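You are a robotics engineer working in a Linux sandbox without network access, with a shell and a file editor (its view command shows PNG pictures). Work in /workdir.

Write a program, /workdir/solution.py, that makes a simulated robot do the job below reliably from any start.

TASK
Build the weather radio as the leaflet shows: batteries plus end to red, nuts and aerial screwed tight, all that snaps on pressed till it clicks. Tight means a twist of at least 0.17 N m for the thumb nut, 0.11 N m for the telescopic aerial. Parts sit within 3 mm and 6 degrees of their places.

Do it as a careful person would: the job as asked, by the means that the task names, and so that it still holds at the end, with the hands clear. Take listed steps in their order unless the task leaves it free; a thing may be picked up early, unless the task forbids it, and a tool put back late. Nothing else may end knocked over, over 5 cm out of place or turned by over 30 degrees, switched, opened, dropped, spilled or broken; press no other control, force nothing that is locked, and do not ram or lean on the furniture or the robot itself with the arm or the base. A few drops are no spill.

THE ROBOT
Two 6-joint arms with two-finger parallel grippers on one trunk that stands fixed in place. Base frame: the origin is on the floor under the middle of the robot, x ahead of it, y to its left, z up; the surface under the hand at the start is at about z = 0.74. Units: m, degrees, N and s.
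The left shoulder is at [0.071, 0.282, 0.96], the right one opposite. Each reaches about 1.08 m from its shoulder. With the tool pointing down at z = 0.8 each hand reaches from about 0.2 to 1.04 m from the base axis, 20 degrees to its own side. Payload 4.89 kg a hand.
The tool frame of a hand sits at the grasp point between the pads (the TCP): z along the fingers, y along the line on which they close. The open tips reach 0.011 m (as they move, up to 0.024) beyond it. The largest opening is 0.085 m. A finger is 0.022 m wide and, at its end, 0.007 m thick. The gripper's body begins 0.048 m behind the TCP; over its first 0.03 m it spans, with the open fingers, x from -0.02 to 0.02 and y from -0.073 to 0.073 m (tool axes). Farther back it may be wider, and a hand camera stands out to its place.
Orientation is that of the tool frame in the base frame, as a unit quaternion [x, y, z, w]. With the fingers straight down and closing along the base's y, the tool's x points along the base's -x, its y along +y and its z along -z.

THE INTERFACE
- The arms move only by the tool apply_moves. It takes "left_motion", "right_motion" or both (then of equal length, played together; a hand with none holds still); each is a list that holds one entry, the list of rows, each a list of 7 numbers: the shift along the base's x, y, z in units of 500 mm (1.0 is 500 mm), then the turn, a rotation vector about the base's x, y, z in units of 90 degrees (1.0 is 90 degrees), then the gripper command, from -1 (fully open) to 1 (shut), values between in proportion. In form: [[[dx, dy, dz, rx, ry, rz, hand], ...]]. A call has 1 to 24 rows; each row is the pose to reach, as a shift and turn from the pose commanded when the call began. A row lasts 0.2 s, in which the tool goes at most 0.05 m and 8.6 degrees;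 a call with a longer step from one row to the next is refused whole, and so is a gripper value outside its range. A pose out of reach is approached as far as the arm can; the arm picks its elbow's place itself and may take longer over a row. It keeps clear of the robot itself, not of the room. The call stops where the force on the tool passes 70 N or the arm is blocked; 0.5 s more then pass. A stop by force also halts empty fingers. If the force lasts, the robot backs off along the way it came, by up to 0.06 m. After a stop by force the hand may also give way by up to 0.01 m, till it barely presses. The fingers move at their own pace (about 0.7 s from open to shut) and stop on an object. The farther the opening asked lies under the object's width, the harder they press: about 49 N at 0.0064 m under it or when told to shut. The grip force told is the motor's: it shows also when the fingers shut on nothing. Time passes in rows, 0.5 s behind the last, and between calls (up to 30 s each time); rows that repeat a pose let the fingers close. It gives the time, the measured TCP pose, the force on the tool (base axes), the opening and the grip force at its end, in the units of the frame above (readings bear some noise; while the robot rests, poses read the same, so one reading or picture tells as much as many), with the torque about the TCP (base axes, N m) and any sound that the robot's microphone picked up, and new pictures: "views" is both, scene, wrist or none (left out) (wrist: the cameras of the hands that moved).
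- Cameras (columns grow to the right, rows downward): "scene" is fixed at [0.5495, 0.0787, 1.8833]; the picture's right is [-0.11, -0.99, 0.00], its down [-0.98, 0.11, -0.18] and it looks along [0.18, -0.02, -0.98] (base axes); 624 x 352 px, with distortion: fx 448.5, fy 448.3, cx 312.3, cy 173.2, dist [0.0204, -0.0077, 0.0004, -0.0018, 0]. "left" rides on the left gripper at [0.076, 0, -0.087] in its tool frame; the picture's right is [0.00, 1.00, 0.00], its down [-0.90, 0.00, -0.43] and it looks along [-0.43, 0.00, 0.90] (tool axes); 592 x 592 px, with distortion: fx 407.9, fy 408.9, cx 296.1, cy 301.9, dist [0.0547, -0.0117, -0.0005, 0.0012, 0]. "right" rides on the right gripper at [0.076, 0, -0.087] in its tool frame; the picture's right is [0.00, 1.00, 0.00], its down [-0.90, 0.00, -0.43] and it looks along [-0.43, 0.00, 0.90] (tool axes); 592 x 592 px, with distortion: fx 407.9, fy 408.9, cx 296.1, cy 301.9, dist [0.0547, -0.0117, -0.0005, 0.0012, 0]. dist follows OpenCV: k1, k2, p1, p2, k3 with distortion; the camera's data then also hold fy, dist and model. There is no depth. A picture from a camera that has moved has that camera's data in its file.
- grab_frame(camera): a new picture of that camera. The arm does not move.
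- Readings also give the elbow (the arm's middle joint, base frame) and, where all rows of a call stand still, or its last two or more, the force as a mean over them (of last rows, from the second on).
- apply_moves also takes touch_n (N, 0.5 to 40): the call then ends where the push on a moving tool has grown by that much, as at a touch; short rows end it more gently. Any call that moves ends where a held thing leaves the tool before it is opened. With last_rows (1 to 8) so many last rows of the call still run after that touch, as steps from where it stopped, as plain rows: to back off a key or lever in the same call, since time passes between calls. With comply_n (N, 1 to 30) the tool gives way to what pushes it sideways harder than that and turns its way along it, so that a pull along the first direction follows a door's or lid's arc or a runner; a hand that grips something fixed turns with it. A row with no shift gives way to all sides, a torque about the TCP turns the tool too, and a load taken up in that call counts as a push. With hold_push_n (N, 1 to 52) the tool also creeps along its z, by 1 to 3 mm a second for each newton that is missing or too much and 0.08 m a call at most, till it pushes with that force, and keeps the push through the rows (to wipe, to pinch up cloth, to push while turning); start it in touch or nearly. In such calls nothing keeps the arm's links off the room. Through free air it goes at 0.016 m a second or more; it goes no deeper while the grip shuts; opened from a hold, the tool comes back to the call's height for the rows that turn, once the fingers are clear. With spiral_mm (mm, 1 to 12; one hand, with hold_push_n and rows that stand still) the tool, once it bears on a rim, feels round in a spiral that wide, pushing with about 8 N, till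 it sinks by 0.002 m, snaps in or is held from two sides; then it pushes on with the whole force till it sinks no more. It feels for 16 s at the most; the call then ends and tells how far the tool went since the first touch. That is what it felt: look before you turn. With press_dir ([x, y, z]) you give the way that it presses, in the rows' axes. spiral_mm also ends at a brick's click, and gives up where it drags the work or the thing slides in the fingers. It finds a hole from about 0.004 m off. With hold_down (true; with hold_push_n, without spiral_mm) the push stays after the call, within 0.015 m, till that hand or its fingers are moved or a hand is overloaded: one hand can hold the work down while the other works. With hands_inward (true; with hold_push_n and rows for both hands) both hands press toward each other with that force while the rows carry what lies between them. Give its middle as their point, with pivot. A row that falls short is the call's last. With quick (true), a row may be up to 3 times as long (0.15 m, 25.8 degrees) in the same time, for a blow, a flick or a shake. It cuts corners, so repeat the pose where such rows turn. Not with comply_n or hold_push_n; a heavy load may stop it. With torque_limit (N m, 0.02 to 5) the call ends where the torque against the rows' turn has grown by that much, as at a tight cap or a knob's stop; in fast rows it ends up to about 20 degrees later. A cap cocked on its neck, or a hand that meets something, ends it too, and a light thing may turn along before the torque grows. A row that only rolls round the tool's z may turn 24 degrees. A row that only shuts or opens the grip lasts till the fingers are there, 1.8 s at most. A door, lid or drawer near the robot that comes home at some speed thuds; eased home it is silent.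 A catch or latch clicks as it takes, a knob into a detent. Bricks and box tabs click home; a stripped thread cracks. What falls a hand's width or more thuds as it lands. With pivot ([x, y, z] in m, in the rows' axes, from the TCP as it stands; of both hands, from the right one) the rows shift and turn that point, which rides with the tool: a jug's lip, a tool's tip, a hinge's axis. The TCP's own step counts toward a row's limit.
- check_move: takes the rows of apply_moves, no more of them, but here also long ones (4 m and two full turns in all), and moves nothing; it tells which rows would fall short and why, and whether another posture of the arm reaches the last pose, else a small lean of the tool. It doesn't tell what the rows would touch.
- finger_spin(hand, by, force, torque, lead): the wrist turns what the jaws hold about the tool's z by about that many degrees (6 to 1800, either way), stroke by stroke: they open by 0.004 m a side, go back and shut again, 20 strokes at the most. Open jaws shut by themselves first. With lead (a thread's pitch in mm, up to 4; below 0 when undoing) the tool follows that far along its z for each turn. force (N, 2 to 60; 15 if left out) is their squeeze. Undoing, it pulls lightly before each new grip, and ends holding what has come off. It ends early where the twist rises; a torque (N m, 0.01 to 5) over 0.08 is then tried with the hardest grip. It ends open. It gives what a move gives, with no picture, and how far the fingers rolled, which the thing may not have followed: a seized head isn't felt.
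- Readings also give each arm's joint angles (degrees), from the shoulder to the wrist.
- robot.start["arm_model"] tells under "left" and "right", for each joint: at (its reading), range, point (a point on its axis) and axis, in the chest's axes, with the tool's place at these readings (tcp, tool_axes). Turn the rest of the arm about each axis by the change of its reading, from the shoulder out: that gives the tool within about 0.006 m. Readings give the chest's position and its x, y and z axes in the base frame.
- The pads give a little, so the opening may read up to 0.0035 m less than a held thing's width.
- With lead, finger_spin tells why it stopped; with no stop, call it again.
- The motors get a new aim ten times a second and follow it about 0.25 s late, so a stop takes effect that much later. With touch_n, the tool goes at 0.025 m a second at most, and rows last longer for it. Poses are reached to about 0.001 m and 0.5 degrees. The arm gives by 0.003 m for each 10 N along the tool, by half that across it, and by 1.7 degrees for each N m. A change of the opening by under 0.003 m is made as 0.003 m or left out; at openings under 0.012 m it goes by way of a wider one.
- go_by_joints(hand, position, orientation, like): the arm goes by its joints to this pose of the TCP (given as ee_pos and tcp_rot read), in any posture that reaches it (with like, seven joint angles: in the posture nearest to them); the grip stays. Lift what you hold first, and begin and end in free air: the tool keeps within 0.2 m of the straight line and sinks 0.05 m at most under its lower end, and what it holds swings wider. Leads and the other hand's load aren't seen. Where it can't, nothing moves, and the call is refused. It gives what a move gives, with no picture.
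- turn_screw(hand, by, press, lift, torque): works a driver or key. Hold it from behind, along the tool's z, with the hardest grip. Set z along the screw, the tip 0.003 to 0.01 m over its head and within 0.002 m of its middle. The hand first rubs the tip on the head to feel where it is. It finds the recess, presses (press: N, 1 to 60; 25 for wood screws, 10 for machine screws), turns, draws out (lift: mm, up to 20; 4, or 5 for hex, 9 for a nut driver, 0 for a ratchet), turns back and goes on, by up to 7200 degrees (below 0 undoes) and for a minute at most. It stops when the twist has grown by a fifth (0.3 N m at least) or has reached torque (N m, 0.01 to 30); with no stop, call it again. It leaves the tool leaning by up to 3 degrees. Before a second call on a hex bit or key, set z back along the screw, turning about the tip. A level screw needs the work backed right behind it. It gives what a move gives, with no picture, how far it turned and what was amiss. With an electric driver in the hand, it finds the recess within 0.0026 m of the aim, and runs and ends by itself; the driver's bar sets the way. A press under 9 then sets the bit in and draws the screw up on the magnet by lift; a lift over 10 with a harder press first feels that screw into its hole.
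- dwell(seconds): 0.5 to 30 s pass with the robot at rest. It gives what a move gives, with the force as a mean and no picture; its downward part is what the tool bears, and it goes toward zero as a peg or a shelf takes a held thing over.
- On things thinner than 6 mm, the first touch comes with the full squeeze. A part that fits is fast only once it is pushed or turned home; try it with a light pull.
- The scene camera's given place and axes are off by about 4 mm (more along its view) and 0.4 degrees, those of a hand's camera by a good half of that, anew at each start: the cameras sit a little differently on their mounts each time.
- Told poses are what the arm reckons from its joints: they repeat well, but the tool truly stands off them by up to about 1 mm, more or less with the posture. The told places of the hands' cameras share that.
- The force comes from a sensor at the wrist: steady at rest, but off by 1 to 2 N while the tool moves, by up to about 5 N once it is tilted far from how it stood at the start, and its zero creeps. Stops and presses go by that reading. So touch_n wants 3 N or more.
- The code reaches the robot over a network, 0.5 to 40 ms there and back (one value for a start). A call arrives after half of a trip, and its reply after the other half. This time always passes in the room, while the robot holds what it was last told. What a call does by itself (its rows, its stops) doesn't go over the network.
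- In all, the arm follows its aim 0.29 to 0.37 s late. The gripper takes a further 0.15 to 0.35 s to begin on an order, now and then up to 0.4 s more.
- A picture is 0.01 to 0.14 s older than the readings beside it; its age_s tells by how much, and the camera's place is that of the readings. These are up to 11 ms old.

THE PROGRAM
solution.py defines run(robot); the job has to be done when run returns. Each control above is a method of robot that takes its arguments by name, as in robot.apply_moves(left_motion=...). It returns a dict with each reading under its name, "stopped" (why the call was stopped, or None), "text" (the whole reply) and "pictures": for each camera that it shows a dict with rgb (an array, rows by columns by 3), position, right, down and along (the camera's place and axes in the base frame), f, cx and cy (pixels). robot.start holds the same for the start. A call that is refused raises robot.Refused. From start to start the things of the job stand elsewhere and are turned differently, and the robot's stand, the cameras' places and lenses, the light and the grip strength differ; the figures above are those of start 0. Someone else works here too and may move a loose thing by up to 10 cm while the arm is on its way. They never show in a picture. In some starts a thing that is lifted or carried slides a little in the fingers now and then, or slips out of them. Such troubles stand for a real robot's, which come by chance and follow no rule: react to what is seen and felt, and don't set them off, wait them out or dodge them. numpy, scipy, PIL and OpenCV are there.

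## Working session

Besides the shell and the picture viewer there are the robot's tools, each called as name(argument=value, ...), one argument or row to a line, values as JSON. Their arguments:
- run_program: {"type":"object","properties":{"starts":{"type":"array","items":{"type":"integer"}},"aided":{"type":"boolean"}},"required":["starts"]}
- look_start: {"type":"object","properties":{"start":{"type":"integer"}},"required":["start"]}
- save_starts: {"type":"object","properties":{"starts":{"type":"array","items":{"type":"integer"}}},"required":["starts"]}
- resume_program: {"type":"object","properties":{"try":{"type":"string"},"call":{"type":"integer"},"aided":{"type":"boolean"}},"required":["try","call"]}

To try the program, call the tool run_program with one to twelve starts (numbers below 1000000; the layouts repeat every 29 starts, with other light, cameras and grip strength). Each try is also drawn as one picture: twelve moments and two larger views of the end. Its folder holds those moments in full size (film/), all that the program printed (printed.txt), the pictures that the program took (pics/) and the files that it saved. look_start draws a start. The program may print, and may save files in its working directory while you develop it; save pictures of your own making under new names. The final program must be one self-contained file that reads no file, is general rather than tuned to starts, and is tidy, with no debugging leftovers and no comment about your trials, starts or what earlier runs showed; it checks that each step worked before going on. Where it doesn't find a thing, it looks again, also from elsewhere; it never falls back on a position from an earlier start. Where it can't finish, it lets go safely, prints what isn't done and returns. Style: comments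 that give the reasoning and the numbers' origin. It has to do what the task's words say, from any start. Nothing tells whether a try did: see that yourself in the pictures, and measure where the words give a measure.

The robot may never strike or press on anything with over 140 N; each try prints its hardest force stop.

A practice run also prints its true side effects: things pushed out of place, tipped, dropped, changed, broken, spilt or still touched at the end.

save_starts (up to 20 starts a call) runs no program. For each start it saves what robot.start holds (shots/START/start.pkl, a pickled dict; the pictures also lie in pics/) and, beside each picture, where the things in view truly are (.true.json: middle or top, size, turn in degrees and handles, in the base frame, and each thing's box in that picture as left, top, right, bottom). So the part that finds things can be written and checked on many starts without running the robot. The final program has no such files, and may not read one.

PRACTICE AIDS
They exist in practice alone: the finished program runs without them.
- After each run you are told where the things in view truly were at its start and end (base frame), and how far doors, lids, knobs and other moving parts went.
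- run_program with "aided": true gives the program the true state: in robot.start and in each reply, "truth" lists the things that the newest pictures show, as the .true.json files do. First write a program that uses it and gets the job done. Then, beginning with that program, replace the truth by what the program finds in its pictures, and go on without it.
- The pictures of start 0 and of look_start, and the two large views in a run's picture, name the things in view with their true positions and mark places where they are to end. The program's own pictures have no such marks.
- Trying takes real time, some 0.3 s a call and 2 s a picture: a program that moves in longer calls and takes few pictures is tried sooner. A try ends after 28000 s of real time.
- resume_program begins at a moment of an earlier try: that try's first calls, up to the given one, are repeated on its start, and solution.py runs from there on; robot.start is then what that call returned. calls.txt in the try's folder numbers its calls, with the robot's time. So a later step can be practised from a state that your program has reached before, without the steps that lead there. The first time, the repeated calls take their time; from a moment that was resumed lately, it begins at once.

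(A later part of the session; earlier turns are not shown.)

```bash
cd /workdir; cat src/j_eyes.py
```

```text
# ---------------------------------------------------------------------------------------------
# Getting about and looking
# ---------------------------------------------------------------------------------------------

EYE = np.array([0.076, 0, -0.087])            # the hand camera's place in the tool frame
GAZE = spin(Y, -13.5)[:3, 2]                  # and the middle of what it sees beside the fingers
PRESENT = 0.35                                # close up, a thing in its place shows more of its edges than this
DRIFT = [0.003, 0.003, 1e-4, 1e-4, 1e-4, 0.02]            # leeway of the radio from one step to the next
GRIPPED = [0.0015, 0.001, 3e-4, 1e-3, 1e-3, 1e-3]         # and, along the tool's axes, of a load that has not been lifted
SLIDES = [(7, 0, 0), (-7, 0, 0), (0, 7, 0), (0, 0, 15), (0, 0, -15)]      # where else to seek a load: mm, mm, degrees

# Points on the top for each arm to look at; together the views cover all that the arms can reach.
SURVEY = {'left': [(0.7, 0.36), (0.98, 0.36), (0.98, 0.1), (0.7, 0.1)],
          'right': [(0.7, -0.4), (0.9, -0.64), (0.98, -0.4), (0.98, -0.14), (0.7, -0.14)]}


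def gap(A, B, shape):
    """How far a shape's corners lie apart at two poses, at most."""
    return np.linalg.norm(carry(A, shape.corners) - carry(B, shape.corners), axis=2).max()


class Looker:
    """Keeps the bench up to date with what the hand cameras see."""

    def __init__(self, robot):
        self.bench, self.sounds = Bench(), []
        self.arms = [Arm(robot, side, self.sounds) for side in ('left', 'right')]
        self.searches = 0
        self.radio_in_doubt = False

    @property
    def chassis(self):
        return self.bench.one('chassis')

    def go(self, arm, goal):
        ways = route(self.bench, arm, goal)
        if ways is None:
            raise Mishap(f'the {arm.side} hand has no free way')
        if not all(arm.follow(way) for way in ways) or np.linalg.norm((arm.T - goal)[:3, 3]) > 0.01:
            raise Mishap(f'the {arm.side} hand was held up on its way')

    def park(self, arm):
        if np.linalg.norm((arm.T - arm.home)[:3, 3]) > 0.01:
            self.go(arm, arm.home)

    def travel(self, arm, goal):
        """Only one arm is over the top at a time, so they can't meet or hide things from each other."""
        self.park(self.arms[arm is self.arms[0]])
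        self.go(arm, goal)

    def look(self, arm):
        arm.follow([arm.T], views='wrist')                # the still row lets the arm come to rest
        return View(arm.pictures[arm.side], arm, self.bench)

    def viewpoint(self, arm, target, distance, lean, roll):
        """A free pose to see a point from, as near to the wish as the arm's reach allows; None if there is none."""
        heading = np.degrees(np.arctan2(*(target - arm.base)[1::-1]))
        for farther, steeper in itertools.product((0, 0.05, 0.1, 0.15), range(lean, 50, 5)):
            turn = tool_turn(heading, steeper, roll * arm.out)
            T = pose(target - carry(turn, EYE + (distance + farther) * GAZE)) @ turn
            if arm.reaches(T) and self.bench.room(arm.spheres(T, FULL_OPENING)).min() > 0.015:
                return T
        return None

    def look_at(self, arm, target, distance, lean=0, roll=0):
        """A list of the view of a point, empty if the arm can't get one."""
        arm.asked = FULL_OPENING
        T = self.viewpoint(arm, target, distance, lean, roll)
        if T is None or route(self.bench, arm, T) is None:
            return []
        self.travel(arm, T)
        return [self.look(arm)]

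    def look_around(self, at, distance=0.29, rolls=(-80, 80)):
        """Views of a place from several sides, which tell heights. The sides differ from search to search, as a gleam
        can spoil a view."""
        arm, swing = self.arms[int(at[1] < 0)], (0, 40, -40)[self.searches % 3]
        at = np.r_[at[:2], np.clip(at[2], TABLE + 0.01, TABLE + 0.05)]
        return [view for roll in rolls for view in self.look_at(arm, at, distance, 0, roll + swing)]

    def survey(self):
        """Rolled by 150 degrees, the camera stands out beyond the hand, and its arm casts no shadow on what it sees."""
        views = []
        for arm in self.arms:
            own = [view for at in SURVEY[arm.side] for view in self.look_at(arm, np.r_[at, TABLE], 0.38, 15, 150)]
            arm.top_colour = np.median([view.patches[0][1] for view in own], 0)
            views += own
        return views

    def discover(self, kind, views, low, high, rests, fallen=False):
        """Takes in the likeliest thing of a kind between two corners, if it is likely enough."""
        bench, heights = self.bench, (0, 0.023, 0.046) if fallen else (0,)    # the chassis' floor and the panel too
        if kind.name == 'aerial' and bench.one('stand') and not fallen:
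            heights = (0.008,)
        merit, thing = find(views, bench, kind, low, high, rests, TABLE + np.array(heights), fallen)
        if merit < (0.6 * SURE if kind.name == 'chassis' else SURE):          # its fine detail is blurred from afar
            return None
        thing.fallen = fallen
        bench.add(thing)
        return thing

    def take_stock(self):
        """Finds the kit, and from three more views of the chassis each, how the cameras sit on the hands."""
        bench = self.bench
        bench.things.clear()
        views = self.survey()
        bench.measure(views)
        for kind in KINDS.values():
            low, high = bench.low - 0.01, bench.high + 0.01
            if kind.name == 'loudspeaker':                # the drawings on the leaflet could pass for small parts
                bench.carve(views)
            if kind.name == 'aerial' and bench.one('stand'):
                low, high = bench.one('stand').middle - 0.1, bench.one('stand').middle + 0.1
            for _ in range(kind.count):
                self.discover(kind, views, low, high, kind.rests[:1])
            if kind.name == 'chassis':
                chassis = self.chassis or self.search(kind)
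                closer = [view for arm in self.arms[::-1] for wish in ((0.27, 15, 90), (0.27, 0, 0), (0.22, 15, -90))
                          for view in self.look_at(arm, chassis.middle, *wish)]
                chassis.T, chassis.seat = calibrate(views + closer, self.arms, chassis.shape, chassis.T), np.eye(4)
        bench.carve(views + closer)

    def search(self, kind, last=None, fallen=False):
        """Looks for a thing of a kind where it was last, or else at whatever wasn't recognised; then everywhere."""
        self.searches += 1
        everywhere = [np.r_[x, y, TABLE] for y in np.arange(self.bench.high[1] - 0.1, -0.6, -0.2) for x in (0.7, 0.92)]
        if last is not None:
            everywhere.sort(key=lambda at: np.linalg.norm(at - last))
        for at in (self.bench.strays() if last is None else [last]) + everywhere:
            views = self.look_around(at)
            if fallen:                                    # it may have struck others
                self.recheck(views)
            thing = views and self.discover(kind, views, at - 0.16, at + 0.16, kind.rests, fallen)
            if thing and self.examine(thing, views):
                return thing
        raise Mishap(f'no {kind.name} was found')

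    def examine(self, thing, views):
        """Tells from close by which way up a thing lies that has just been found; False if it is something else.
        Where two rests look alike, the usual one is the likelier."""
        bench, kind = self.bench, thing.kind
        if kind.name == 'chassis':
            return True
        views = views + self.look_around(thing.middle, 0.2, (110, 0, -110))
        bench.things.remove(thing)
        starts = [(thing.T, 0.93)] + [(pose(thing.middle) @ spin(Z, heading) @ rest, 1 if rest is kind.rests[0] else 0.93)
                                      for rest in kind.rests for heading in kind.headings(rest, 30)]
        thing.T, share = best_fit((T, odds * share) for start, odds in starts for T, share in [settle(views, bench, kind, start)])
        if share >= PRESENT:
            bench.things.append(thing)
        return share >= PRESENT

    def recheck(self, views):
        """Fits the loose parts that the views show, and notes those that are gone."""
        for thing in self.bench.things:
            if thing.seat is None and thing.kind.grips and all(view.shows(view.project(thing.middle)) for view in views):
                thing.lost = self.refit(thing, views) < PRESENT

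    def fetch(self, kind):
        """The loose things of a kind; lost ones are sought first, as they may lie in the way."""
        for _ in range(5):
            for thing in [thing for thing in self.bench.things if thing.lost][:1]:
                self.bench.things.remove(thing)
                self.search(thing.kind, thing.middle, thing.fallen)
        return [thing for thing in self.bench.things if thing.kind is kind and thing.seat is None] or [self.search(kind)]

    def refit(self, thing, views, leeway=FLAT):
        """Fits a thing to views, and returns the share of its edges that they show. If that is small, the fit starts
        anew from all round. A loose battery is tried both ways."""
        others = neighbours(self.bench.bodies(thing), thing.shape, thing.T)
        starts = [thing.T] + [thing.T @ FLIPPED] * (thing.kind.name == 'battery' and thing.seat is None)
        T, share = best_fit(fit(views, thing.shape, T, leeway, others) for T in starts)
        if share < 1.3 * PRESENT:
            starts = [spin(Z, heading) @ mm(6, 0, 0) @ spin(Z, -heading) @ thing.T for heading in range(0, 360, 60)]
            T, share = best_fit([(T, 1.1 * share)] + [fit(views, thing.shape, T, leeway, others) for T in starts])
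        if share >= PRESENT:
            thing.T = T
        return share

    def confirm(self, thing, views):
        """Makes sure from close views that a thing lies as planned."""
        before = thing.T
        if self.refit(thing, views, ASKEW / 3 if thing.seat is None and self.bench.uneven(thing) else FLAT) < PRESENT:
            thing.lost = thing.seat is None
            raise Mishap(f'the {thing.kind.name} is not where it was')
        if gap(before, thing.T, thing.shape) > 0.008:
            raise Mishap(f'the {thing.kind.name} lies otherwise than planned')

    def follow_radio(self, views):
        """Pushes shift the radio by a millimetre or two, so it is fitted anew in each view of it."""
        if self.refit(self.chassis, views, DRIFT) < 0.5 * PRESENT:
            self.radio_in_doubt = True
            raise Mishap('the radio is not where it was')
        self.bench.place_radio(self.chassis.T)

    def relocate_radio(self):
        """Makes sure of the radio's place with empty hands, and seeks it if it has been moved."""
        bench, chassis = self.bench, self.chassis
        if self.refit(chassis, self.look_around(chassis.middle), DRIFT) < PRESENT:
            radio = bench.radio()
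            bench.things = [thing for thing in bench.things if thing not in radio]
            try:
                found = self.search(chassis.kind, chassis.middle)
                bench.things.remove(found)
                chassis.T = found.T
            finally:
                bench.things = radio + bench.things
        bench.place_radio(chassis.T)
        self.radio_in_doubt = False

    def sight_load(self, arm, view, in_hand, leeway, reaches):
        """Fits the load in the tool frame."""
        others = [(finger_shape(arm.opening), arm.T)] + neighbours(self.bench.bodies(arm.load), arm.load.shape, arm.load.T, 0.1)
        T, share = fit([view], arm.load.shape, arm.T @ in_hand, leeway, others, reaches, axes=arm.T[:3, :3])
        return inverse(arm.T) @ T, share

    def note_load(self, arm, view):
        """Notes how a load looks before it is lifted. The jaws have centred it, so if it seems to lie to one side,
        the camera's mount is off by that much, up to 1 mm; half of that is mended each time."""
        seen, share = self.sight_load(arm, view, arm.in_hand, GRIPPED, (6, 4, 3))
        aside = carry(seen - arm.in_hand, arm.load.shape.middle)[1]
        mend = -0.5 * np.clip(aside, -MM, MM) * (share > PRESENT)
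        arm.mount_error = arm.mount_error @ pose(mend * X)                    # the picture's right is the tool's y
        arm.first_sight = arm.in_hand, pose(mend * Y) @ seen, share

    def follow_load(self, arm, view):
        """Compares the load's pose in the fingers with that seen before the lift; what the fit errs by drops out.
        It can slide and swing between the pads, but not move across them, and the swing of a small part hardly shows.
        One view tells distance badly, so a slide counts only if it shows across the picture."""
        nominal, first, first_share = arm.first_sight
        search = [0.002, 0.001, 0.004, 0.02, min(0.15, 2.5 * arm.load.shape.radius), 0.02], (12, 8, 5, 3, 3)
        seen, share = self.sight_load(arm, view, first, *search)
        if share < 0.7 * first_share:
            slides = [mm(x, 0, z) @ spin(Y, swing) @ first for x, z, swing in SLIDES]
            seen, share = best_fit([(seen, 1.15 * share)] + [self.sight_load(arm, view, T, *search) for T in slides])
        edges = Outline(view, arm.load.shape, arm.T @ first).points
        shift = view.project(carry(arm.T @ seen, edges)) - view.project(carry(arm.T @ first, edges))
        slid = share > 0.25 and np.linalg.norm(shift, axis=1).sum() > 2.5 * len(edges)
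        arm.in_hand = seen @ inverse(first) @ nominal if slid else nominal
        arm.load.T = arm.T @ arm.in_hand
```

```bash
cd /workdir; cat src/k_job.py; cat dev/tail.py; cat dev/mk.py
```

```text
# ---------------------------------------------------------------------------------------------
# Building
# ---------------------------------------------------------------------------------------------

AROUND = np.array([spin(Z, heading) for heading in range(0, 360, 15)])
PRESSES = (15, 25, 35, 45, 52)                # N; push fits take up to 45
# The aerial's rod slips in the fingers at about the twist asked for, so its knurled foot is taken from the side.
FOOT_GRIPS = [Grip(mm(0, 0, z) @ tool_turn(0, lean, 180), 0.0176) for z, lean in ((28, 50), (27, 55), (27, 62))]
STROKE = 30                                   # degrees
NUDGES = [(0, 0), (1.2, 0), (-1.2, 0), (0, 1.2), (0, -1.2)]                  # mm; where to try next if a part meets a rim


class Builder(Looker):
    tried = None                              # the hold that is being worked with

    @property
    def clicked(self):
        return self.sounds[-1:] == ['snap']

    def take(self, thing, hold):
        """Looks at the thing from 8 and from 3.5 cm, grips it, and checks its width."""
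        arm, grasp, views = hold.arm, inverse(thing.T) @ hold.tool, []
        arm.asked, self.tried = hold.opening, hold
        self.travel(arm, backed(hold.tool, LOOK))
        for distance in (0.035, 0):
            views.append(self.look(arm))
            self.confirm(thing, views)
            if not arm.move(backed(thing.T @ grasp, distance), 0.006, touch_n=6):
                raise Mishap(f'the fingers met something on their way to the {thing.kind.name}')
        arm.set_fingers(0)
        if not -0.005 < arm.opening - hold.grip.width < 0.0025:               # the pads give by up to 3.5 mm
            raise Mishap(f'the {thing.kind.name} is not in the fingers as planned')
        # The arm misses its aim by some tenths of a millimetre. Across the pads the jaws make up for that.
        miss = inverse(arm.T) @ thing.T @ grasp
        arm.in_hand = pose(miss[:3, 3] * (1, 0, 1)) @ spin(Y, turn_between(UPRIGHT, miss)[1]) @ inverse(hold.grip.tool)
        arm.load, arm.hold = thing, hold._replace(tool=arm.T)

    def pick(self, thing, hold):
        arm = hold.arm
        self.take(thing, hold)
        self.note_load(arm, self.look(arm))
        arm.move(raised(arm.T, LIFT), 0.008)

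    def put_down(self, hold):
        arm, thing, self.tried = hold.arm, hold.arm.load, hold
        place = hold.tool @ inverse(hold.grip.tool)
        self.travel(arm, raised(hold.tool, LIFT))
        self.follow_load(arm, self.look(arm))
        tool = place @ inverse(arm.in_hand)
        arm.move(raised(tool, LIFT))
        arm.feel(raised(tool, -0.004))
        if arm.T[2, 3] - tool[2, 3] > 0.005:
            raise Mishap(f'something lies where the {arm.load.kind.name} was to be put')
        arm.let_go(hold.opening)
        thing.T, thing.stuck = place, False

    def put_aside(self, arm):
        """Puts the load on a free spot, or else back where it lay."""
        thing = arm.load
        holds = [best_hold(self.bench, arm, thing, T, arm.hold.grip) for T in self.bench.spots(thing, thing.middle)]
        self.put_down(min(holds + [arm.hold._replace(cost=9)], key=lambda hold: hold.cost))

    def carry_over(self, thing, legs):
        take, _, put = legs[0]
        self.pick(thing, take)
        self.put_down(put)

    def slide_chassis(self, step):
        """Nuts and aerial can only be screwed with the fingers straight down, which the arms can't do far out.
        So the chassis is first brought to where that serves for all seats; later only if it has been moved."""
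        bench, chassis, steps = self.bench, self.chassis, STEPS[STEPS.index(step):]
        needs = (steps, 0.006) if step is STEPS[0] else ([step], 0.003 if step.twist else -0.02)
        while not within_reach(self.arms, [chassis.T], *needs)[0]:
            way, blocking = plan_chassis(bench, self.arms, steps)
            if way is None:
                raise Mishap('there is no place within reach for the chassis')
            if blocking:
                thing = min(blocking, key=lambda thing: thing.shape.radius)
                spots = bench.spots(thing, way[-1][:3, 3], [(chassis.shape, T) for T in way])
                legs = plan(bench, self.arms, thing, spots)
                if not legs:
                    raise Mishap(f'the {thing.kind.name} can not be cleared out of the way of the chassis')
                self.carry_over(thing, legs)
                continue
            legs = plan(bench, self.arms, chassis, way[-1:])
            if not legs:
                raise Mishap('the chassis can not be gripped')
            take, _, put = legs[0]
            self.take(chassis, take)
            take.arm.move(way[-1] @ take.grip.tool, 0.01)
            take.arm.let_go(put.opening)
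            self.follow_radio([self.look(take.arm)])

    def lower(self, arm, tool, step, feel_round):
        """Feels a part into its seat and pushes it home; True if it came down far enough."""
        def high():
            return arm.T[2, 3] - tool[2, 3]

        def sink(force):
            before = np.inf
            while before - high() > MM and high() > -MM and not self.clicked:
                before = high()
                arm.push(force)

        arm.move(raised(tool, HOVER))
        rest = arm.force
        if arm.move(raised(tool, 0.016), 0.006, touch_n=6):
            arm.feel(raised(tool, -0.003))
        if step.push:
            sink(6)
            if (feel_round or high() > step.slack) and not self.clicked:
                arm.push(8, spiral_mm=3 + 2 * feel_round)
                sink(step.push)
            elif step.push > 6:
                sink(step.push)
        arm.ease(rest)
        return self.clicked or high() < step.slack + 0.002 * (step.push > 0)

    def insert(self, thing, step, hold):
        """A part that can be pushed finds its seat by feeling round; the bulb is tried at a few places instead."""
        arm, chassis, self.tried = hold.arm, self.chassis, hold
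        seat = inverse(chassis.T) @ hold.tool @ inverse(hold.grip.tool)
        for retry, nudge in enumerate(NUDGES[:2] if step.push else NUDGES):
            self.travel(arm, raised(chassis.T @ seat @ inverse(arm.in_hand), HOVER))
            view = self.look(arm)
            self.follow_load(arm, view)
            self.follow_radio([view])
            if self.lower(arm, mm(*nudge, 0) @ chassis.T @ seat @ inverse(arm.in_hand), step, bool(retry or thing.stuck)):
                arm.let_go(hold.opening)
                thing.seat, thing.proud, thing.stuck = step.seat, step.above * (step.push > 0 and not self.clicked), False
                if not step.push:                         # it drops the rest of the way
                    thing.T = raised(thing.T, -step.above)
                return
            arm.move(raised(arm.T, HOVER), 0.01)
        self.radio_in_doubt = True
        self.put_aside(arm)
        if thing.fallen and len(thing.kind.rests) == 3 and thing.kind.name != 'crank':        # its hole must be on top
            thing.T = thing.T @ pose(2 * thing.shape.middle) @ FLIPPED
        raise Mishap(f'the {thing.kind.name} does not go into its place')

    def inspect(self, thing, step, arm):
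        """Checks in a picture that a part has stayed in its seat; presses and screws will tell more by touch."""
        view = self.look(arm)
        T, share = fit([view], thing.shape, thing.T, ASKEW / 2, neighbours(self.bench.bodies(thing), thing.shape, thing.T))
        if share < 0.2 or not (step.top or step.twist or step.holds(inverse(self.chassis.T) @ T)):
            self.give_up_seat(thing, 'is not in its place')
        self.bench.place_radio(self.chassis.T)

    @staticmethod
    def give_up_seat(thing, why):
        thing.seat, thing.lost, thing.fallen = None, True, True
        raise Mishap(f'the {thing.kind.name} {why}')

    def hold_upright(self, thing, grips, gaps=GAPS):
        """The best hold on a seated part by one of the grips, which may be turned to any heading."""
        headings = inverse(pose(turn=thing.T[:3, :3])) @ AROUND
        hold = min((best_hold(self.bench, arm, thing, thing.T, grip, symmetries=headings, gaps=gaps)
                    for arm in self.arms for grip in grips),
                   key=lambda hold: hold.cost + 0.5 * np.linalg.norm((hold.arm.T - thing.T)[:2, 3]))
        if hold.cost == np.inf:
            raise Mishap(f'no hand can get at the {thing.kind.name}')
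        return hold

    def approach(self, thing, hold):
        """Brings the hand close to a hold on a seated part, and returns that hold's pose as now seen."""
        grasp = inverse(thing.T) @ hold.tool
        hold.arm.asked, self.tried = hold.opening, hold
        self.travel(hold.arm, backed(hold.tool, HOVER))
        self.follow_radio([self.look(hold.arm)])
        return thing.T @ grasp

    def touch_top(self, thing, top, above=0.008):
        """Sets the shut fingertips on a part, feeling their way from so far above. Returns the arm, its force
        in free air, and the part's height above where it should be."""
        tips = [Grip(mm(0, 0, top) @ raised(backed(tool_turn(0, lean, 180), tip_reach(0)), above), 0) for lean in (0, 12)]
        hold = self.hold_upright(thing, tips, gaps=[0])
        arm, tool = hold.arm, self.approach(thing, hold)
        arm.move(raised(tool, 0.004), 0.01)
        rest = arm.force
        if not arm.feel(raised(tool, -above - 0.008)):
            self.give_up_seat(thing, 'is not in its place')
        return arm, rest, arm.T[2, 3] - tool[2, 3] + above

    def press(self, thing, step):
        arm, rest, high = self.touch_top(thing, step.top)
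        for force in PRESSES:
            if not self.clicked:
                arm.push(force)
        arm.ease(rest)
        arm.move(backed(arm.T, LOOK), 0.02)
        if not self.clicked:
            thing.seat, thing.stuck = None, True
            raise Mishap(f'the {thing.kind.name} does not click')
        thing.proud = 0.0

    def spin_down(self, thing, torque, turns):
        """Twirls a part down its thread from above; True if the twist rose to the torque within so many turns."""
        hold = self.hold_upright(thing, thing.kind.grips[:1])
        arm, tool = hold.arm, self.approach(thing, hold)
        if not arm.move(tool, 0.006, touch_n=6):
            raise Mishap(f'the fingers met something on their way to the {thing.kind.name}')
        for _ in range(turns):
            turns -= arm.twirl(min(1440, int(360 * turns)), torque) / 360
            if arm.stopped or turns < 0.3:
                break
        tight = 'rose to the torque' in arm.stopped
        arm.let_go(hold.opening)
        return tight

    def tighten_foot(self, thing, torque):
        """Turns the aerial clockwise by its foot, stroke by stroke, till two strokes running end at the torque."""
        strokes = [[best_hold(self.bench, arm, thing, thing.T, grip, symmetries=(heading @ spin(Z, -turn))[None])
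                    for turn in (0, STROKE / 2, STROKE)] for arm in self.arms for grip in FOOT_GRIPS for heading in AROUND]
        holds = min(strokes, key=lambda holds: sum(hold.cost for hold in holds))
        if any(hold.cost == np.inf for hold in holds):
            raise Mishap('no hand can get at the foot of the aerial')
        arm, tool, stops = holds[0].arm, self.approach(thing, holds[0]), 0
        for _ in range(15):
            if not arm.move(tool, 0.006, touch_n=8):
                raise Mishap('the fingers met something on their way to the aerial')
            arm.set_fingers(0)
            way = [twisted(arm.T, np.radians([0, 0, 0, 0, 0, -turn]), tool[:3, 3]) for turn in range(2, STROKE + 1, 2)]
            stops = 0 if arm.follow(way, torque_limit=torque) else stops + 1
            arm.set_fingers(holds[0].opening)
            if stops == 2:
                break
        arm.let_go(holds[0].opening)
        return stops == 2

    def screw(self, thing, step):
        """The twist aimed at lies well above the one asked for, as the wrist's reading is noisy."""
        if thing.kind.name == 'aerial':
            self.spin_down(thing, 0.07, 5)
            tight = self.tighten_foot(thing, step.twist + 0.1)
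        else:
            tight = self.spin_down(thing, step.twist + 0.05, 8)
        if not tight:
            self.give_up_seat(thing, 'does not get tight')
        thing.proud = 0.0
        self.bench.place_radio(self.chassis.T)
        arm, _, high = self.touch_top(thing, thing.shape.high[2] / MM, 0.012)
        arm.move(backed(arm.T, HOVER), 0.02)
        if high > 0.0025:
            raise Mishap(f'the {thing.kind.name} is tight before it is down')

    def place(self, step):
        """Brings the handiest part of a kind into its seat, changing grips on the way where that is needed."""
        for _ in range(5):
            things = self.fetch(step.kind)
            for thing in things:
                if step.holds(inverse(self.chassis.T) @ thing.T) and not thing.stuck:         # it fell right into place
                    thing.seat, thing.proud = step.seat, step.above * (step.push > 0)
                    return
            plans = [(plan_seating(self.bench, self.arms, thing, step), thing) for thing in things]
            plans = [(legs, thing) for legs, thing in plans if legs]
            if not plans:
                self.recheck(self.look_around(things[0].middle))
                raise Mishap(f'no hand can bring the {step.kind.name} to its place')
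            legs, thing = min(plans, key=lambda p: sum(take.cost + put.cost + HANDLING for take, _, put in p[0]))
            if len(legs) == 1:
                take, _, put = legs[0]
                self.pick(thing, take)
                self.insert(thing, step, put)
                self.inspect(thing, step, put.arm)
                return
            self.carry_over(thing, legs)
        raise Mishap(f'the {step.kind.name} does not come to lie as it can be fitted')

    def work(self, step):
        """Does what is still missing of a step."""
        def part():
            return next((thing for thing in self.bench.things if thing.seat is step.seat), None)

        if not part():
            self.slide_chassis(step)
            self.place(step)
        thing = part()
        if step.top and not self.clicked:
            self.press(thing, step)
        if step.twist:
            self.screw(thing, step)
        if step.kind.name in ('panel', 'lid'):            # from now on the radio is known by their edges
            self.bench.things.remove(thing)
            shape = self.chassis.shape = self.chassis.shape.joined(thing.shape, step.seat[:3, 3])
            self.chassis.kind = Kind('chassis', shape, HANDLE_GRIPS)
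        self.sounds.clear()

    def recover(self):
        """Frees the hands: a load is put down, and empty fingers open a little and draw back."""
        for arm in self.arms:
            if arm.load and arm.load.seat is None:
                self.put_aside(arm)
            elif arm.load or arm.T[2, 3] < TABLE + 0.1:
                arm.let_go(max(arm.asked, arm.opening + 0.008 * (arm.opening > 0.002)))
        if self.radio_in_doubt:
            self.relocate_radio()

    def attempt(self, action, *arguments):
        """Tries an action till it works, some times; False if it doesn't."""
        for retry in range(12):
            try:
                if retry:
                    self.recover()
                action(*arguments)
                return True
            except Mishap as mishap:
                print(f'Trouble: {mishap}.')
                self.bench.jinxed += [self.tried] if self.tried else []
                self.tried = None
        return False

    def leave(self):
        """A load for which no free spot could be reached is lowered onto whatever is under it."""
        for arm in self.arms:
            if arm.load:
                arm.feel(raised(arm.T, TABLE - arm.T[2, 3]))
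                arm.let_go(arm.hold.opening)
            self.park(arm)


def run(robot):
    builder, left = Builder(robot), list(STEPS)
    if builder.attempt(builder.take_stock):
        while left and builder.attempt(builder.work, left[0]):
            left.pop(0)
    if left:
        builder.attempt(builder.recover)
    builder.attempt(builder.leave)
    print('Not done: ' + ', '.join(step.kind.name for step in left) if left else 'The radio is built.')


# ============================ development logging (not part of the final file) ============================
import pickle as _pk, time as _tm, traceback as _tb
_S = dict(n=0, t=0.0, truth=None, f=None)
_TRUE = {'chassis': 'radio chassis', 'panel': 'radio panel', 'lid': 'battery lid', 'battery': 'radio battery', 'aerial': 'telescopic aerial',
         'crank': 'winding crank', 'bulb': 'alert lamp', 'cap': 'lamp dome', 'stand': 'parts rest', 'tray': 'battery rest'}
import builtins as _bi
def _p(*a):
    with open('dev.txt', 'a') as f: _bi.print(f"[{_S['n']}]", *a, file=f)
def print(*a):
    _p(*a)
    if not str(a[0]).startswith('Trouble'): _bi.print(*a)
def _r(v, k=1): return str(np.round(np.asarray(v, float), k).tolist()).replace(',', '')
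def _rel(A, B, about=np.zeros(3), axes=np.eye(3)):
    return f"{_r((carry(B, about) - carry(A, about)) @ axes * 1000)}{_r(turn_between(A, B) @ axes)}"
def _true(t):
    c = [x for x in _S['truth'] or () if x['name'] == _TRUE.get(t.kind.name, t.kind.name)]
    if not c: return ''
    x = min(c, key=lambda x: np.linalg.norm(np.array(x['centre']) - t.middle))
    return f" TRUE-me {_r((np.array(x['centre']) - t.middle) * 1000, 0)} yaw {x['yaw']} tilt {x['tilt']} z {x['foot_top_z']}"
class _Rec:
    def __init__(s, robot):
        s.r, s.start, s.Refused = robot, robot.start, robot.Refused
        s.dump('start', {}, robot.start)
    def dump(s, name, kw, r):
        if _S['f'] is None: return
        d = dict(r); d['pictures'] = {c: {k: v for k, v in p.items() if k != 'rgb'} for c, p in (r.get('pictures') or {}).items()}
        _pk.dump((name, kw, d), _S['f']); _S['f'].flush()
    def __getattr__(s, name):
        def call(**kw):
            r = getattr(s.r, name)(**kw); _S['n'] += 1; _S['t'] = r.get('time_s', _S['t'])
            if r.get('pictures') and r.get('truth') is not None: _S['truth'] = r['truth']
            s.dump(name, kw, r)
            side = kw.get('hand') or ('left' if 'left_motion' in kw else 'right')
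            odd = [l[:230].replace('the left tool went since the first touch', 'went').replace('the right tool went since the first touch', 'went').replace('the twist at the wrist', 'twist') for l in r['text'].split('\n') if l and 'joints allow' not in l and not l.startswith(('time_s', 'left_', 'right_', 'chest', 'strokes', 'picture'))]
            odd = ['touch' if 'as much as was asked' in l else l for l in odd]
            opts = {k[:6]: round(v, 2) for k, v in kw.items() if not k.endswith('motion') and k not in ('views', 'press_dir', 'hand', 'force', 'lead')}
            if odd or 'hold_push_n' in kw or 'torque_limit' in kw:
                _p('   ', side[0], name[:6], opts, 'at', _r(np.array(r[side + '_ee_pos']) * 1000), 'F', _r(r[side + '_force']), 'tz', r[side + '_wrist_torque'][2], 'w', r[side + '_grip_width'], '|', '; '.join(odd))
            return r
        return call
def _wrap(cls, name, before=None, after=None):
    f = getattr(cls, name)
    def g(s, *a, **k):
        m = before(s, *a, **k) if before else None
        r = f(s, *a, **k)
        if after: after(s, m, r, *a, **k)
        return r
    setattr(cls, name, g)
def _h(h): return f"{h.arm.side[0]} lean {angle(h.tool[:3, 2], -Z):.0f} w {h.grip.width * 1000:.0f} open {h.opening * 1000:.0f} cost {h.cost:.1f} at {_r(h.tool[:3, 3], 3)}"
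_find, _fit = find, fit
def find(views, bench, kind, *a):
    r = _find(views, bench, kind, *a); _p('  find', kind.name, f'{r[0]:.2f}', '' if r[1] is None else _r(r[1].middle, 3) + _r(r[1].T[2, :3], 2) + _true(r[1])); return r
_wrap(Looker, 'refit', lambda s, t, *a: t.T, lambda s, T0, r, t, v, *a: _p('  refit', t.kind.name, len(v), f'share {r:.2f}', _rel(T0, t.T, t.shape.middle), _true(t) if t.kind.name != 'chassis' else ''))
_wrap(Looker, 'sight_load', None, lambda s, m, r, arm, v, H, *a: _p('  sight', f'share {r[1]:.2f}', _rel(H, r[0], arm.load.shape.middle), _true(arm.load)))
_wrap(Looker, 'follow_load', None, lambda s, m, r, arm, v: arm.in_hand is not arm.first_sight[0] and _p('  SLID', _rel(arm.first_sight[0], arm.in_hand, arm.load.shape.middle), _true(arm.load)))
_wrap(Looker, 'search', lambda s, k, *a: _p('SEARCH', k.name))
_wrap(Builder, 'take', lambda s, t, h: _p(' take', t.kind.name, _h(h)), lambda s, m, r, t, h: _p(f'  gripped {h.arm.opening * 1000:.1f} F', _r(h.arm.force)))
_wrap(Builder, 'put_down', lambda s, h: _p(' put_down', _h(h)))
_wrap(Builder, 'insert', lambda s, t, st, h: _p(' insert', t.kind.name, _h(h)))
_wrap(Builder, 'lower', None, lambda s, m, r, arm, tool, st, fr: _p('  lowered', r, _rel(tool, arm.T, axes=s.chassis.T[:3, :3]), 'F', _r(arm.force), s.sounds))
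_wrap(Builder, 'approach', lambda s, t, h: _p(' approach', t.kind.name, _h(h)))
_wrap(Builder, 'touch_top', None, lambda s, m, r, t, *a: _p(f'  top high {r[2] * 1000:.1f} z {r[0].T[2, 3] * 1000:.1f}'))
_wrap(Arm, 'ease', None, lambda s, m, r, rest: _p(f'  eased z {s.T[2, 3] * 1000:.1f} F', _r(s.force - rest)))
def _insp(s, T0, r, t, st, arm):
    T, sh = _fit([_S['view']], t.shape, T0, ASKEW / 2, neighbours(s.bench.bodies(t), t.shape, T0))
    _p('  inspect', t.kind.name, f'share {sh:.2f}', _rel(T0, T, t.shape.middle, s.chassis.T[:3, :3]), _true(t))
_wrap(Builder, 'inspect', lambda s, t, st, arm: t.T, _insp)
_wrap(Looker, 'examine', None, lambda s, m, r, t, v: _p('  examined', t.kind.name, r, _r(t.middle, 3), 'up', _r(t.T[2, :3], 2), _true(t)))
def _snap(s, m, view, arm):
    _S['view'] = view; b = s.bench
    d = dict(n=_S['n'], side=arm.side, pic={k: v for k, v in arm.pictures[arm.side].items() if k != 'rgb'}, truth=_S['truth'], low=b.low, high=b.high, solids=s.chassis and s.chassis.shape.solids,
             things=[(t.kind.name, t.T, t.seat, t.lost, t.fallen) for t in b.things],
             arms=[dict({k: getattr(a, k) for k in ('T', 'opening', 'asked', 'mount_error', 'top_colour', 'in_hand', 'first_sight')}, hold=a.hold and a.hold._replace(arm=None, grip=tuple(a.hold.grip))[:], load=b.things.index(a.load) if a.load in b.things else None) for a in s.arms])
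    if _S.get('cl') is not b.clutter: _S['cl'] = b.clutter; d['clutter'] = (np.packbits(b.clutter == 0), b.foreign, b.on_top)
    with open('snaps.pkl', 'ab') as f: _pk.dump(d, f)
_wrap(Looker, 'look', None, _snap)
_wrap(Looker, 'relocate_radio', lambda s: _p('RELOCATE'))
def _step(s, st):
    _S['b'] = s; _p('STEP', STEPS.index(st), st.kind.name, f"cpu {_tm.process_time():.0f} t {_S['t']:.0f}")
_wrap(Builder, 'work', _step)
_wrap(Builder, 'recover', lambda s: _p('RECOVER'))
import random as _rd
_rng = _rd.Random(1)
def _drop(s, arm, why):
    t = arm.load; arm.load = None; t.lost = t.fallen = True; _p('  SABOTAGE', why, t.kind.name)
    return t
def _sab_pick(s, m, r, t, hold):
    arm = hold.arm
    if getattr(t, 'mode', None) is None:
        t.mode = _rng.choice(globals().get('MODES', ['tilt', 'tilt', 'move', 'hover', 'flip'])) if _rng.random() < globals().get('SAB', 0) and t.kind.name in globals().get('ONLY', KINDS) else ''
        if t.mode == 'flip' and not (len(t.kind.rests) == 3 and t.kind.name != 'crank'): t.mode = 'tilt'
    mode = t.mode
    if mode in ('tilt', 'move'):
        t.mode = ''
        if mode == 'tilt' and t.shape.radius < 0.07:
            for a in _rng.sample([50, 40, -35, -25], 4):
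                G = raised(arm.T, 0.012) @ spin(Y, a)
                if arm.reaches(G) and angle(G[:3, 2], -Z) < 55 and s.bench.room(arm.spheres(G, 0.06), t).min() > 0.005: arm.move(G); break
            _drop(s, arm, mode); arm.set_fingers(arm.opening + 0.012); arm.follow([arm.T] * 3)
        else:
            d = unit((s.chassis.middle - t.middle) * (1, 1, 0)) * 0.012 + 0.008 * Z
            _drop(s, arm, mode); arm.asked = arm.opening + 0.012; arm.follow([pose(d * k) @ arm.T for k in range(1, 5)])
        raise Mishap(f'the {t.kind.name} was dropped on purpose')
_wrap(Builder, 'pick', None, _sab_pick)
def _sab_lower(s, arm, tool, st, fr):
    t = arm.load
    if getattr(t, 'mode', '') == 'hover':
        t.mode = ''; G = pose((_rng.uniform(-.03, .03), _rng.uniform(-.03, .03), 0.005)) @ arm.T
        if s.bench.room(arm.spheres(G, arm.opening + .012), t).min() > 0.004: arm.move(G)
        _drop(s, arm, 'hover'); arm.set_fingers(arm.opening + 0.012); arm.follow([arm.T] * 3)
        raise Mishap(f'the {t.kind.name} was dropped on purpose')
_wrap(Builder, 'lower', _sab_lower)
def _sab_insert(s, t, st, hold):
    if getattr(t, 'mode', '') == 'flip':
        t.mode = ''; _p('  SABOTAGE flip', t.kind.name); s.put_aside(hold.arm)
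        for _ in range(4):
            sp = s.bench.spots(t, t.middle); legs = plan(s.bench, s.arms, t, [T for T in sp if T[2, 2] < -0.9], sp)
            if t.T[2, 2] < -0.9 or not legs: break
            s.carry_over(t, legs)
        t.lost = t.fallen = True
        raise Mishap(f'the {t.kind.name} was flipped on purpose')
_wrap(Builder, 'insert', _sab_insert)
_run = run
def _skipping(robot):
    b = Builder(robot); bad = []
    if b.attempt(b.take_stock):
        for st in STEPS:
            if not b.attempt(b.work, st):
                bad.append(st.kind.name); b.attempt(b.recover); b.sounds.clear()
                b.bench.things = [t for t in b.bench.things if not t.lost]
                if STEPS.index(st) < 9: break
    b.attempt(b.leave); print('Not done:', bad)
def run(robot):
    _S['f'] = open('log.pkl', 'wb')
    if 'STOP_AT' in globals(): del STEPS[STOP_AT:]
    _rng.seed(str(robot.start['left_ee_pos']) + str(robot.start['pictures']['left']['f']))
    try: (_skipping if 'SAB' in globals() else _run)(_Rec(robot))
    except Exception: _tb.print_exc(); print(_tb.format_exc())
    _p('END', f'cpu {_tm.process_time():.0f}')
import sys,glob
s=''.join(open(f).read() for f in sorted(glob.glob('/workdir/src/[a-z]_*.py')))
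if sys.argv[1:2]!=['final']: s+=open('/workdir/dev/tail.py').read()+'\n'.join(sys.argv[1:])+'\n'
compile(s,'solution.py','exec'); open('/workdir/solution.py','w').write(s); print(len(s.splitlines()),'lines')
```

```bash
cd /workdir; cat dev/R.py; cat dev/L.sh dev/S.sh; ls runs | tail -8; head -c 5000 runs/024_start99/dev.txt; cp solution.py /tmp/sol_024.py
```

```text
# offline access to a run's snapshots
from lib import *
from PIL import Image
def stream(f):
    with open(f,'rb') as h:
        while True:
            try: yield pickle.load(h)
            except EOFError: return
class FR: pass
_c={}
def rd(start,run=None): return sorted(glob.glob(f'/workdir/runs/{run or "*"}_start{start}'))[-1]
def snaps(d):
    if d not in _c: _c[d]=list(stream(d+'/snaps.pkl'))
    return _c[d]
def state(d,n,clutter=True):
    """builder and view at the picture of call n (or the last one before)"""
    S=snaps(d); i=max(k for k,s in enumerate(S) if s['n']<=n); s=S[i]
    r=FR(); r.start=next(stream(d+'/log.pkl'))[2] if os.path.exists(d+'/log.pkl') else load(f"/workdir/shots/{int(d.split('start')[-1])%29}/start.pkl"); B=Builder(r); b=B.bench
    b.low,b.high=s['low'],s['high']
    if b.low is None: s2=next(x for x in S if x['low'] is not None); b.low,b.high=s2['low'],s2['high']
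    c=[x['clutter'] for x in S[:i+1] if 'clutter' in x][-1]
    b.foreign,b.on_top=c[1],c[2]
    if clutter: b.clutter=ndimage.distance_transform_edt(np.unpackbits(c[0])[:b.clutter.size].reshape(b.clutter.shape)==0)*b.grid.cell; b.carved=True
    for name,T,seat,lost,fallen in s['things']:
        t=Thing(KINDS[name],T); t.seat,t.lost,t.fallen=seat,lost,fallen; b.things.append(t)
        if seat is not None and name!='chassis': t.seat=min((st.seat for st in STEPS),key=lambda x:np.abs(x-seat).sum())
    if s['solids'] is not None and len(s['solids'])!=len(CHASSIS.solids):
        B.chassis.shape=CHASSIS.joined(PANEL,STEPS[7].seat[:3,3])
        if not b.one('lid'): B.chassis.shape=B.chassis.shape.joined(LID,STEPS[8].seat[:3,3])
    for a,x in zip(B.arms,s['arms']):
        a.__dict__.update(x); a.load=None if x['load'] is None else b.things[x['load']]
        if a.top_colour is None: a.top_colour=next(y['arms'][a.side=='right']['top_colour'] for y in S if y['arms'][a.side=='right']['top_colour'] is not None)
    B.truth=s['truth']
    return B,viewof(d,s,B)
def picfile(d,s):
    S=snaps(d); fs=sorted((f for f in glob.glob(d+'/pics/*.png') if not os.path.basename(f).startswith('000')),key=lambda f:int(os.path.basename(f).split('_')[0]))
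    f=fs[[x['n'] for x in S].index(s['n'])]; assert s['side'] in f; return f
def viewof(d,s,B):
    if isinstance(s,int): s=[x for x in snaps(d) if x['n']<=s][-1]
    a=B.arms[s['side']=='right']; keep=a.T,a.opening; x=s['arms'][s['side']=='right']; a.T,a.opening=x['T'],x['opening']
    v=View(dict(s['pic'],rgb=np.array(Image.open(picfile(d,s)).convert('RGB'))),a,B.bench); a.T,a.opening=keep; return v
def label(im,t): cv2.putText(im,str(t),(4,18),0,.6,(0,255,255),2); return im
if __name__=='__main__':
    # python R.py start:n[:name,...] ... -> sheet of pictures with the outlines of the named things
    ims=[]
    for spec in sys.argv[1:]:
        st,n,*names=spec.split(':'); d=rd(st); B,v=state(d,int(n),False)
        items=[(t.shape,t.T,B.bench.bodies(t)) for t in B.bench.things if names and any(t.kind.name.startswith(x) for x in names[0].split(','))]
        ims.append(label(draw(v,items,1 if len(sys.argv)>3 else 1.6),spec))
    sheet(ims,min(3,len(ims)))
#!/bin/bash
# L.sh start from to : trimmed log
f=$(ls -d /workdir/runs/*_start$1 | tail -1)/dev.txt
awk "/STEP $2 /{p=1} /STEP ${3:-99} /{p=0} p" $f | sed 's/ TRUE-me/ T/; s/ yaw.*tilt/ t/; s/ z \[0.*//; s/apply_ //; s/-0\.0\b/0/g; s/\b0\.0\b/0/g; s/the right tool went since the first touch/went/; s/the left tool went since the first touch/went/; s/share //; s/  */ /g' | cut -c1-${W:-170}
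#!/bin/bash
# S.sh start... : one-line-per-event summary of the latest run of each start
for s in "$@"; do f=$(ls -d /workdir/runs/*_start$s | tail -1)/dev.txt; echo "== $s $(tail -1 $f)"; grep "Trouble\|SABOT\|examined\|Error\|Not done\|SLID" $f | sed 's/ TRUE-me/ T/; s/ yaw.*tilt/ t/; s/ z \[.*//; s/Trouble: the/!/; s/-0\.0\b/0/g; s/\b0\.0\b/0/g; s/  */ /g' | grep -v "on purpose" | cut -c1-${W:-110}; done
022_start87
022_start90
022_start92
022_start95
023_start87
024_start104
024_start109
024_start99
[20]   find chassis 0.21 [0.815 -0.005 0.769][-0.0 -0.0 1.0] TRUE-me [0.0 0.0 0.0] yaw -90.0 tilt 0 z [0.74, 0.798]
[33]   find panel 0.56 [0.895 0.331 0.754][-0.0 0.0 1.0] TRUE-me [0.0 -0.0 -0.0] yaw 82.0 tilt 0 z [0.74, 0.768]
[33]   find lid 0.86 [0.998 -0.276 0.752][0.0 -0.0 1.0] TRUE-me [0.0 1.0 0.0] yaw 25.0 tilt 0 z [0.74, 0.764]
[33]   find stand 0.60 [0.652 -0.252 0.752][-0.0 -0.0 1.0]
[33]   find tray 0.67 [0.839 -0.265 0.744][0.0 0.0 1.0]
[33]   find tuner board 0.52 [0.721 0.329 0.761][-0.0 -0.0 1.0] TRUE-me [0.0 -0.0 -1.0] yaw 147.0 tilt 0 z [0.74, 0.781]
[33]   find loudspeaker 0.52 [0.746 -0.384 0.756][0.0 -0.0 1.0] TRUE-me [1.0 0.0 -0.0] yaw 178.0 tilt 0 z [0.74, 0.773]
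[33]   find dynamo 0.64 [0.959 -0.096 0.766][-0.0 0.0 1.0] TRUE-me [1.0 1.0 -0.0] yaw 16.0 tilt 0 z [0.74, 0.793]
[33]   find ferrite rod 0.66 [0.651 -0.402 0.748][-1.0 0.0 -0.0] TRUE-me [0.0 0.0 0.0] yaw -39.0 tilt 0 z [0.74, 0.756]
[33]   find battery 0.64 [0.729 -0.238 0.753][-1.0 -0.0 0.0] TRUE-me [1.0 2.0 0.0] yaw -132.0 tilt 0 z [0.74, 0.766]
[33]   find battery 0.50 [0.917 -0.437 0.753][-1.0 0.0 -0.0] TRUE-me [1.0 -0.0 0.0] yaw 64.0 tilt 0 z [0.74, 0.766]
[33]   find battery 0.48 [0.95 0.043 0.753][-1.0 -0.0 -0.0] TRUE-me [-0.0 -0.0 0.0] yaw 33.0 tilt 0 z [0.74, 0.766]
[33]   find tuning knob 0.69 [0.698 0.079 0.748][0.0 -0.0 1.0] TRUE-me [0.0 1.0 1.0] yaw 72.0 tilt 0 z [0.74, 0.757]
[33]   find cap 0.68 [0.695 0.239 0.753][-0.0 0.0 1.0]
[33]   find crank 0.70 [0.948 0.138 0.749][-0.17 0.98 0.0]
[33]   find thumb nut 0.83 [0.721 0.178 0.748][0.0 0.0 1.0] TRUE-me [-0.0 -0.0 0.0] yaw 77.0 tilt 0 z [0.74, 0.756]
[33]   find thumb nut 0.71 [0.654 -0.073 0.748][-0.0 0.0 1.0] TRUE-me [-0.0 -0.0 0.0] yaw 119.0 tilt 0 z [0.74, 0.756]
[33]   find small knob 0.73 [0.656 -0.013 0.748][-0.0 -0.0 1.0] TRUE-me [-0.0 0.0 1.0] yaw 33.0 tilt 0 z [0.74, 0.757]
[33]   find small knob 0.69 [0.653 0.137 0.748][-0.0 -0.0 1.0] TRUE-me [-0.0 -1.0 1.0] yaw 43.0 tilt 0 z [0.74, 0.757]
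[33]   find aerial 0.58 [0.651 -0.31 0.815][-0.0 0.0 1.0] TRUE-me [0.0 -0.0 0.0] yaw -91.0 tilt 0 z [0.748, 0.882]
[33]   find bulb 0.25 [1.099 -0.657 0.747][-1.0 0.0 -0.0]
[33] STEP 0 dynamo cpu 18 t 74
[38]   refit dynamo 2 share 0.74 [0.4 0.7 0.0][0.0 -0.0 0.5]  TRUE-me [0.0 -0.0 -0.0] yaw 16.0 tilt 0 z [0.74, 0.793]
[38] Trouble: no hand can bring the dynamo to its place.
[38] RECOVER
[38] STEP 0 dynamo cpu 19 t 104
[42]   refit dynamo 2 share 0.73 [0.2 0.1 -0.0][-0.0 -0.0 0.1]  TRUE-me [0.0 -0.0 -0.0] yaw 16.0 tilt 0 z [0.74, 0.793]
[42] Trouble: no hand can bring the dynamo to its place.
[42] RECOVER
[42] STEP 0 dynamo cpu 19 t 116
[46]   refit dynamo 2 share 0.73 [-0.0 0.0 0.0][-0.0 -0.0 0.0]  TRUE-me [0.0 -0.0 -0.0] yaw 16.0 tilt 0 z [0.74, 0.793]
[46] Trouble: no hand can bring the dynamo to its place.
[46] RECOVER
[46] STEP 0 dynamo cpu 20 t 128
[50]   refit dynamo 2 share 0.73 [-0.2 -0.1 0.0][0.0 -0.0 -0.0]  TRUE-me [0.0 -0.0 -0.0] yaw 16.0 tilt 0 z [0.74, 0.793]
[50] Trouble: no hand can bring the dynamo to its place.
[50] RECOVER
[50] STEP 0 dynamo cpu 20 t 139
[54]   refit dynamo 2 share 0.74 [0.0 -0.1 -0.0][0.0 -0.0 -0.1]  TRUE-me [0.0 0.0 -0.0] yaw 16.0 tilt 0 z [0.74, 0.793]
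[54] Trouble: no hand can bring the dynamo to its place.
[54] RECOVER
[54] STEP 0 dynamo cpu 20 t 150
[58]   refit dynamo 2 share 0.72 [0.1 0.2 0.0][0.0 -0.0 0.2]  TRUE-me [0.0 -0.0 -0.0] yaw 16.0 tilt 0 z [0.74, 0.793]
[58] Trouble: no hand can bring the dynamo to its place.
[58] RECOVER
[58] STEP 0 dynamo cpu 21 t 162
[62]   refit dynamo 2 share 0.73 [-0.0 -0.1 0.0][-0.0 -0.0 -0.1]  TRUE-me [0.0 0.0 -0.0] yaw 16.0 tilt 0 z [0.74, 0.793]
[62] Trouble: no hand can bring the dynamo to its place.
[62] RECOVER
[62] STEP 0 dynamo cpu 21 t 174
[66]   refit dynamo 2 share 0.74 [0.1 -0.1 -0.0][0.0 -0.0 -0.0]  TRUE-me [0.0 0.0 -0.0] yaw 16.0 tilt 0 z [0.74, 0.793]
[66] Trouble: no hand can bring the dynamo to its place.
[66] RECOVER
[66] STEP 0 dynamo cpu 22 t 185
[70]   refit dynamo 2 share 0.74 [-0.0 0.2 -0.0][-0.0 -0.0 0.0]  TRUE-me [0.0 -0.0 -0.0] yaw 16.0 tilt 0 z [0.74, 0.793]
[70] Trouble: no hand can bring the dynamo to its place.
[70] RECOVER
[70] STEP 0 dynamo cpu 22 t 197
[74]   refit dynamo 2 share 0.74 [-0.1 -0.2 -0.0][-0.0 -0.0 0.1]  TRUE-me [0.0 0.0 -0.0] yaw 16.0 tilt 0 z [0.74, 0.793]
[74] Trouble: no hand can bring the dynamo to its place.
[74] RECOVER
[74] STEP 0 dynamo cpu 23 t 209
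[78]   refit dynamo 2 share 0.76 [0.1 0.0 -0.0][-0.0 -0.0 -0.1]  TRUE-me [0.0 0.0 -0.0] yaw 16.0 tilt 0 z [0.74, 0.793]
[78] Trouble: no hand can bring the dynamo to its place.
[78] RECOVER
[78] STEP 0 dynamo cpu 23 t 220
[82]   refit dynamo 2 share 0.76 [-0.1 0.1 -0.0][0.0 -0.0 0.0]  TRUE-me [0.0 -0.0 -0.0] yaw 16.0 tilt 0 z [0.74, 0.793]
[82] Trouble: no hand can bring the dynamo to its place.
[82] RECOVER
[83] Not done: ['dynamo']
[83] END cpu 24
```

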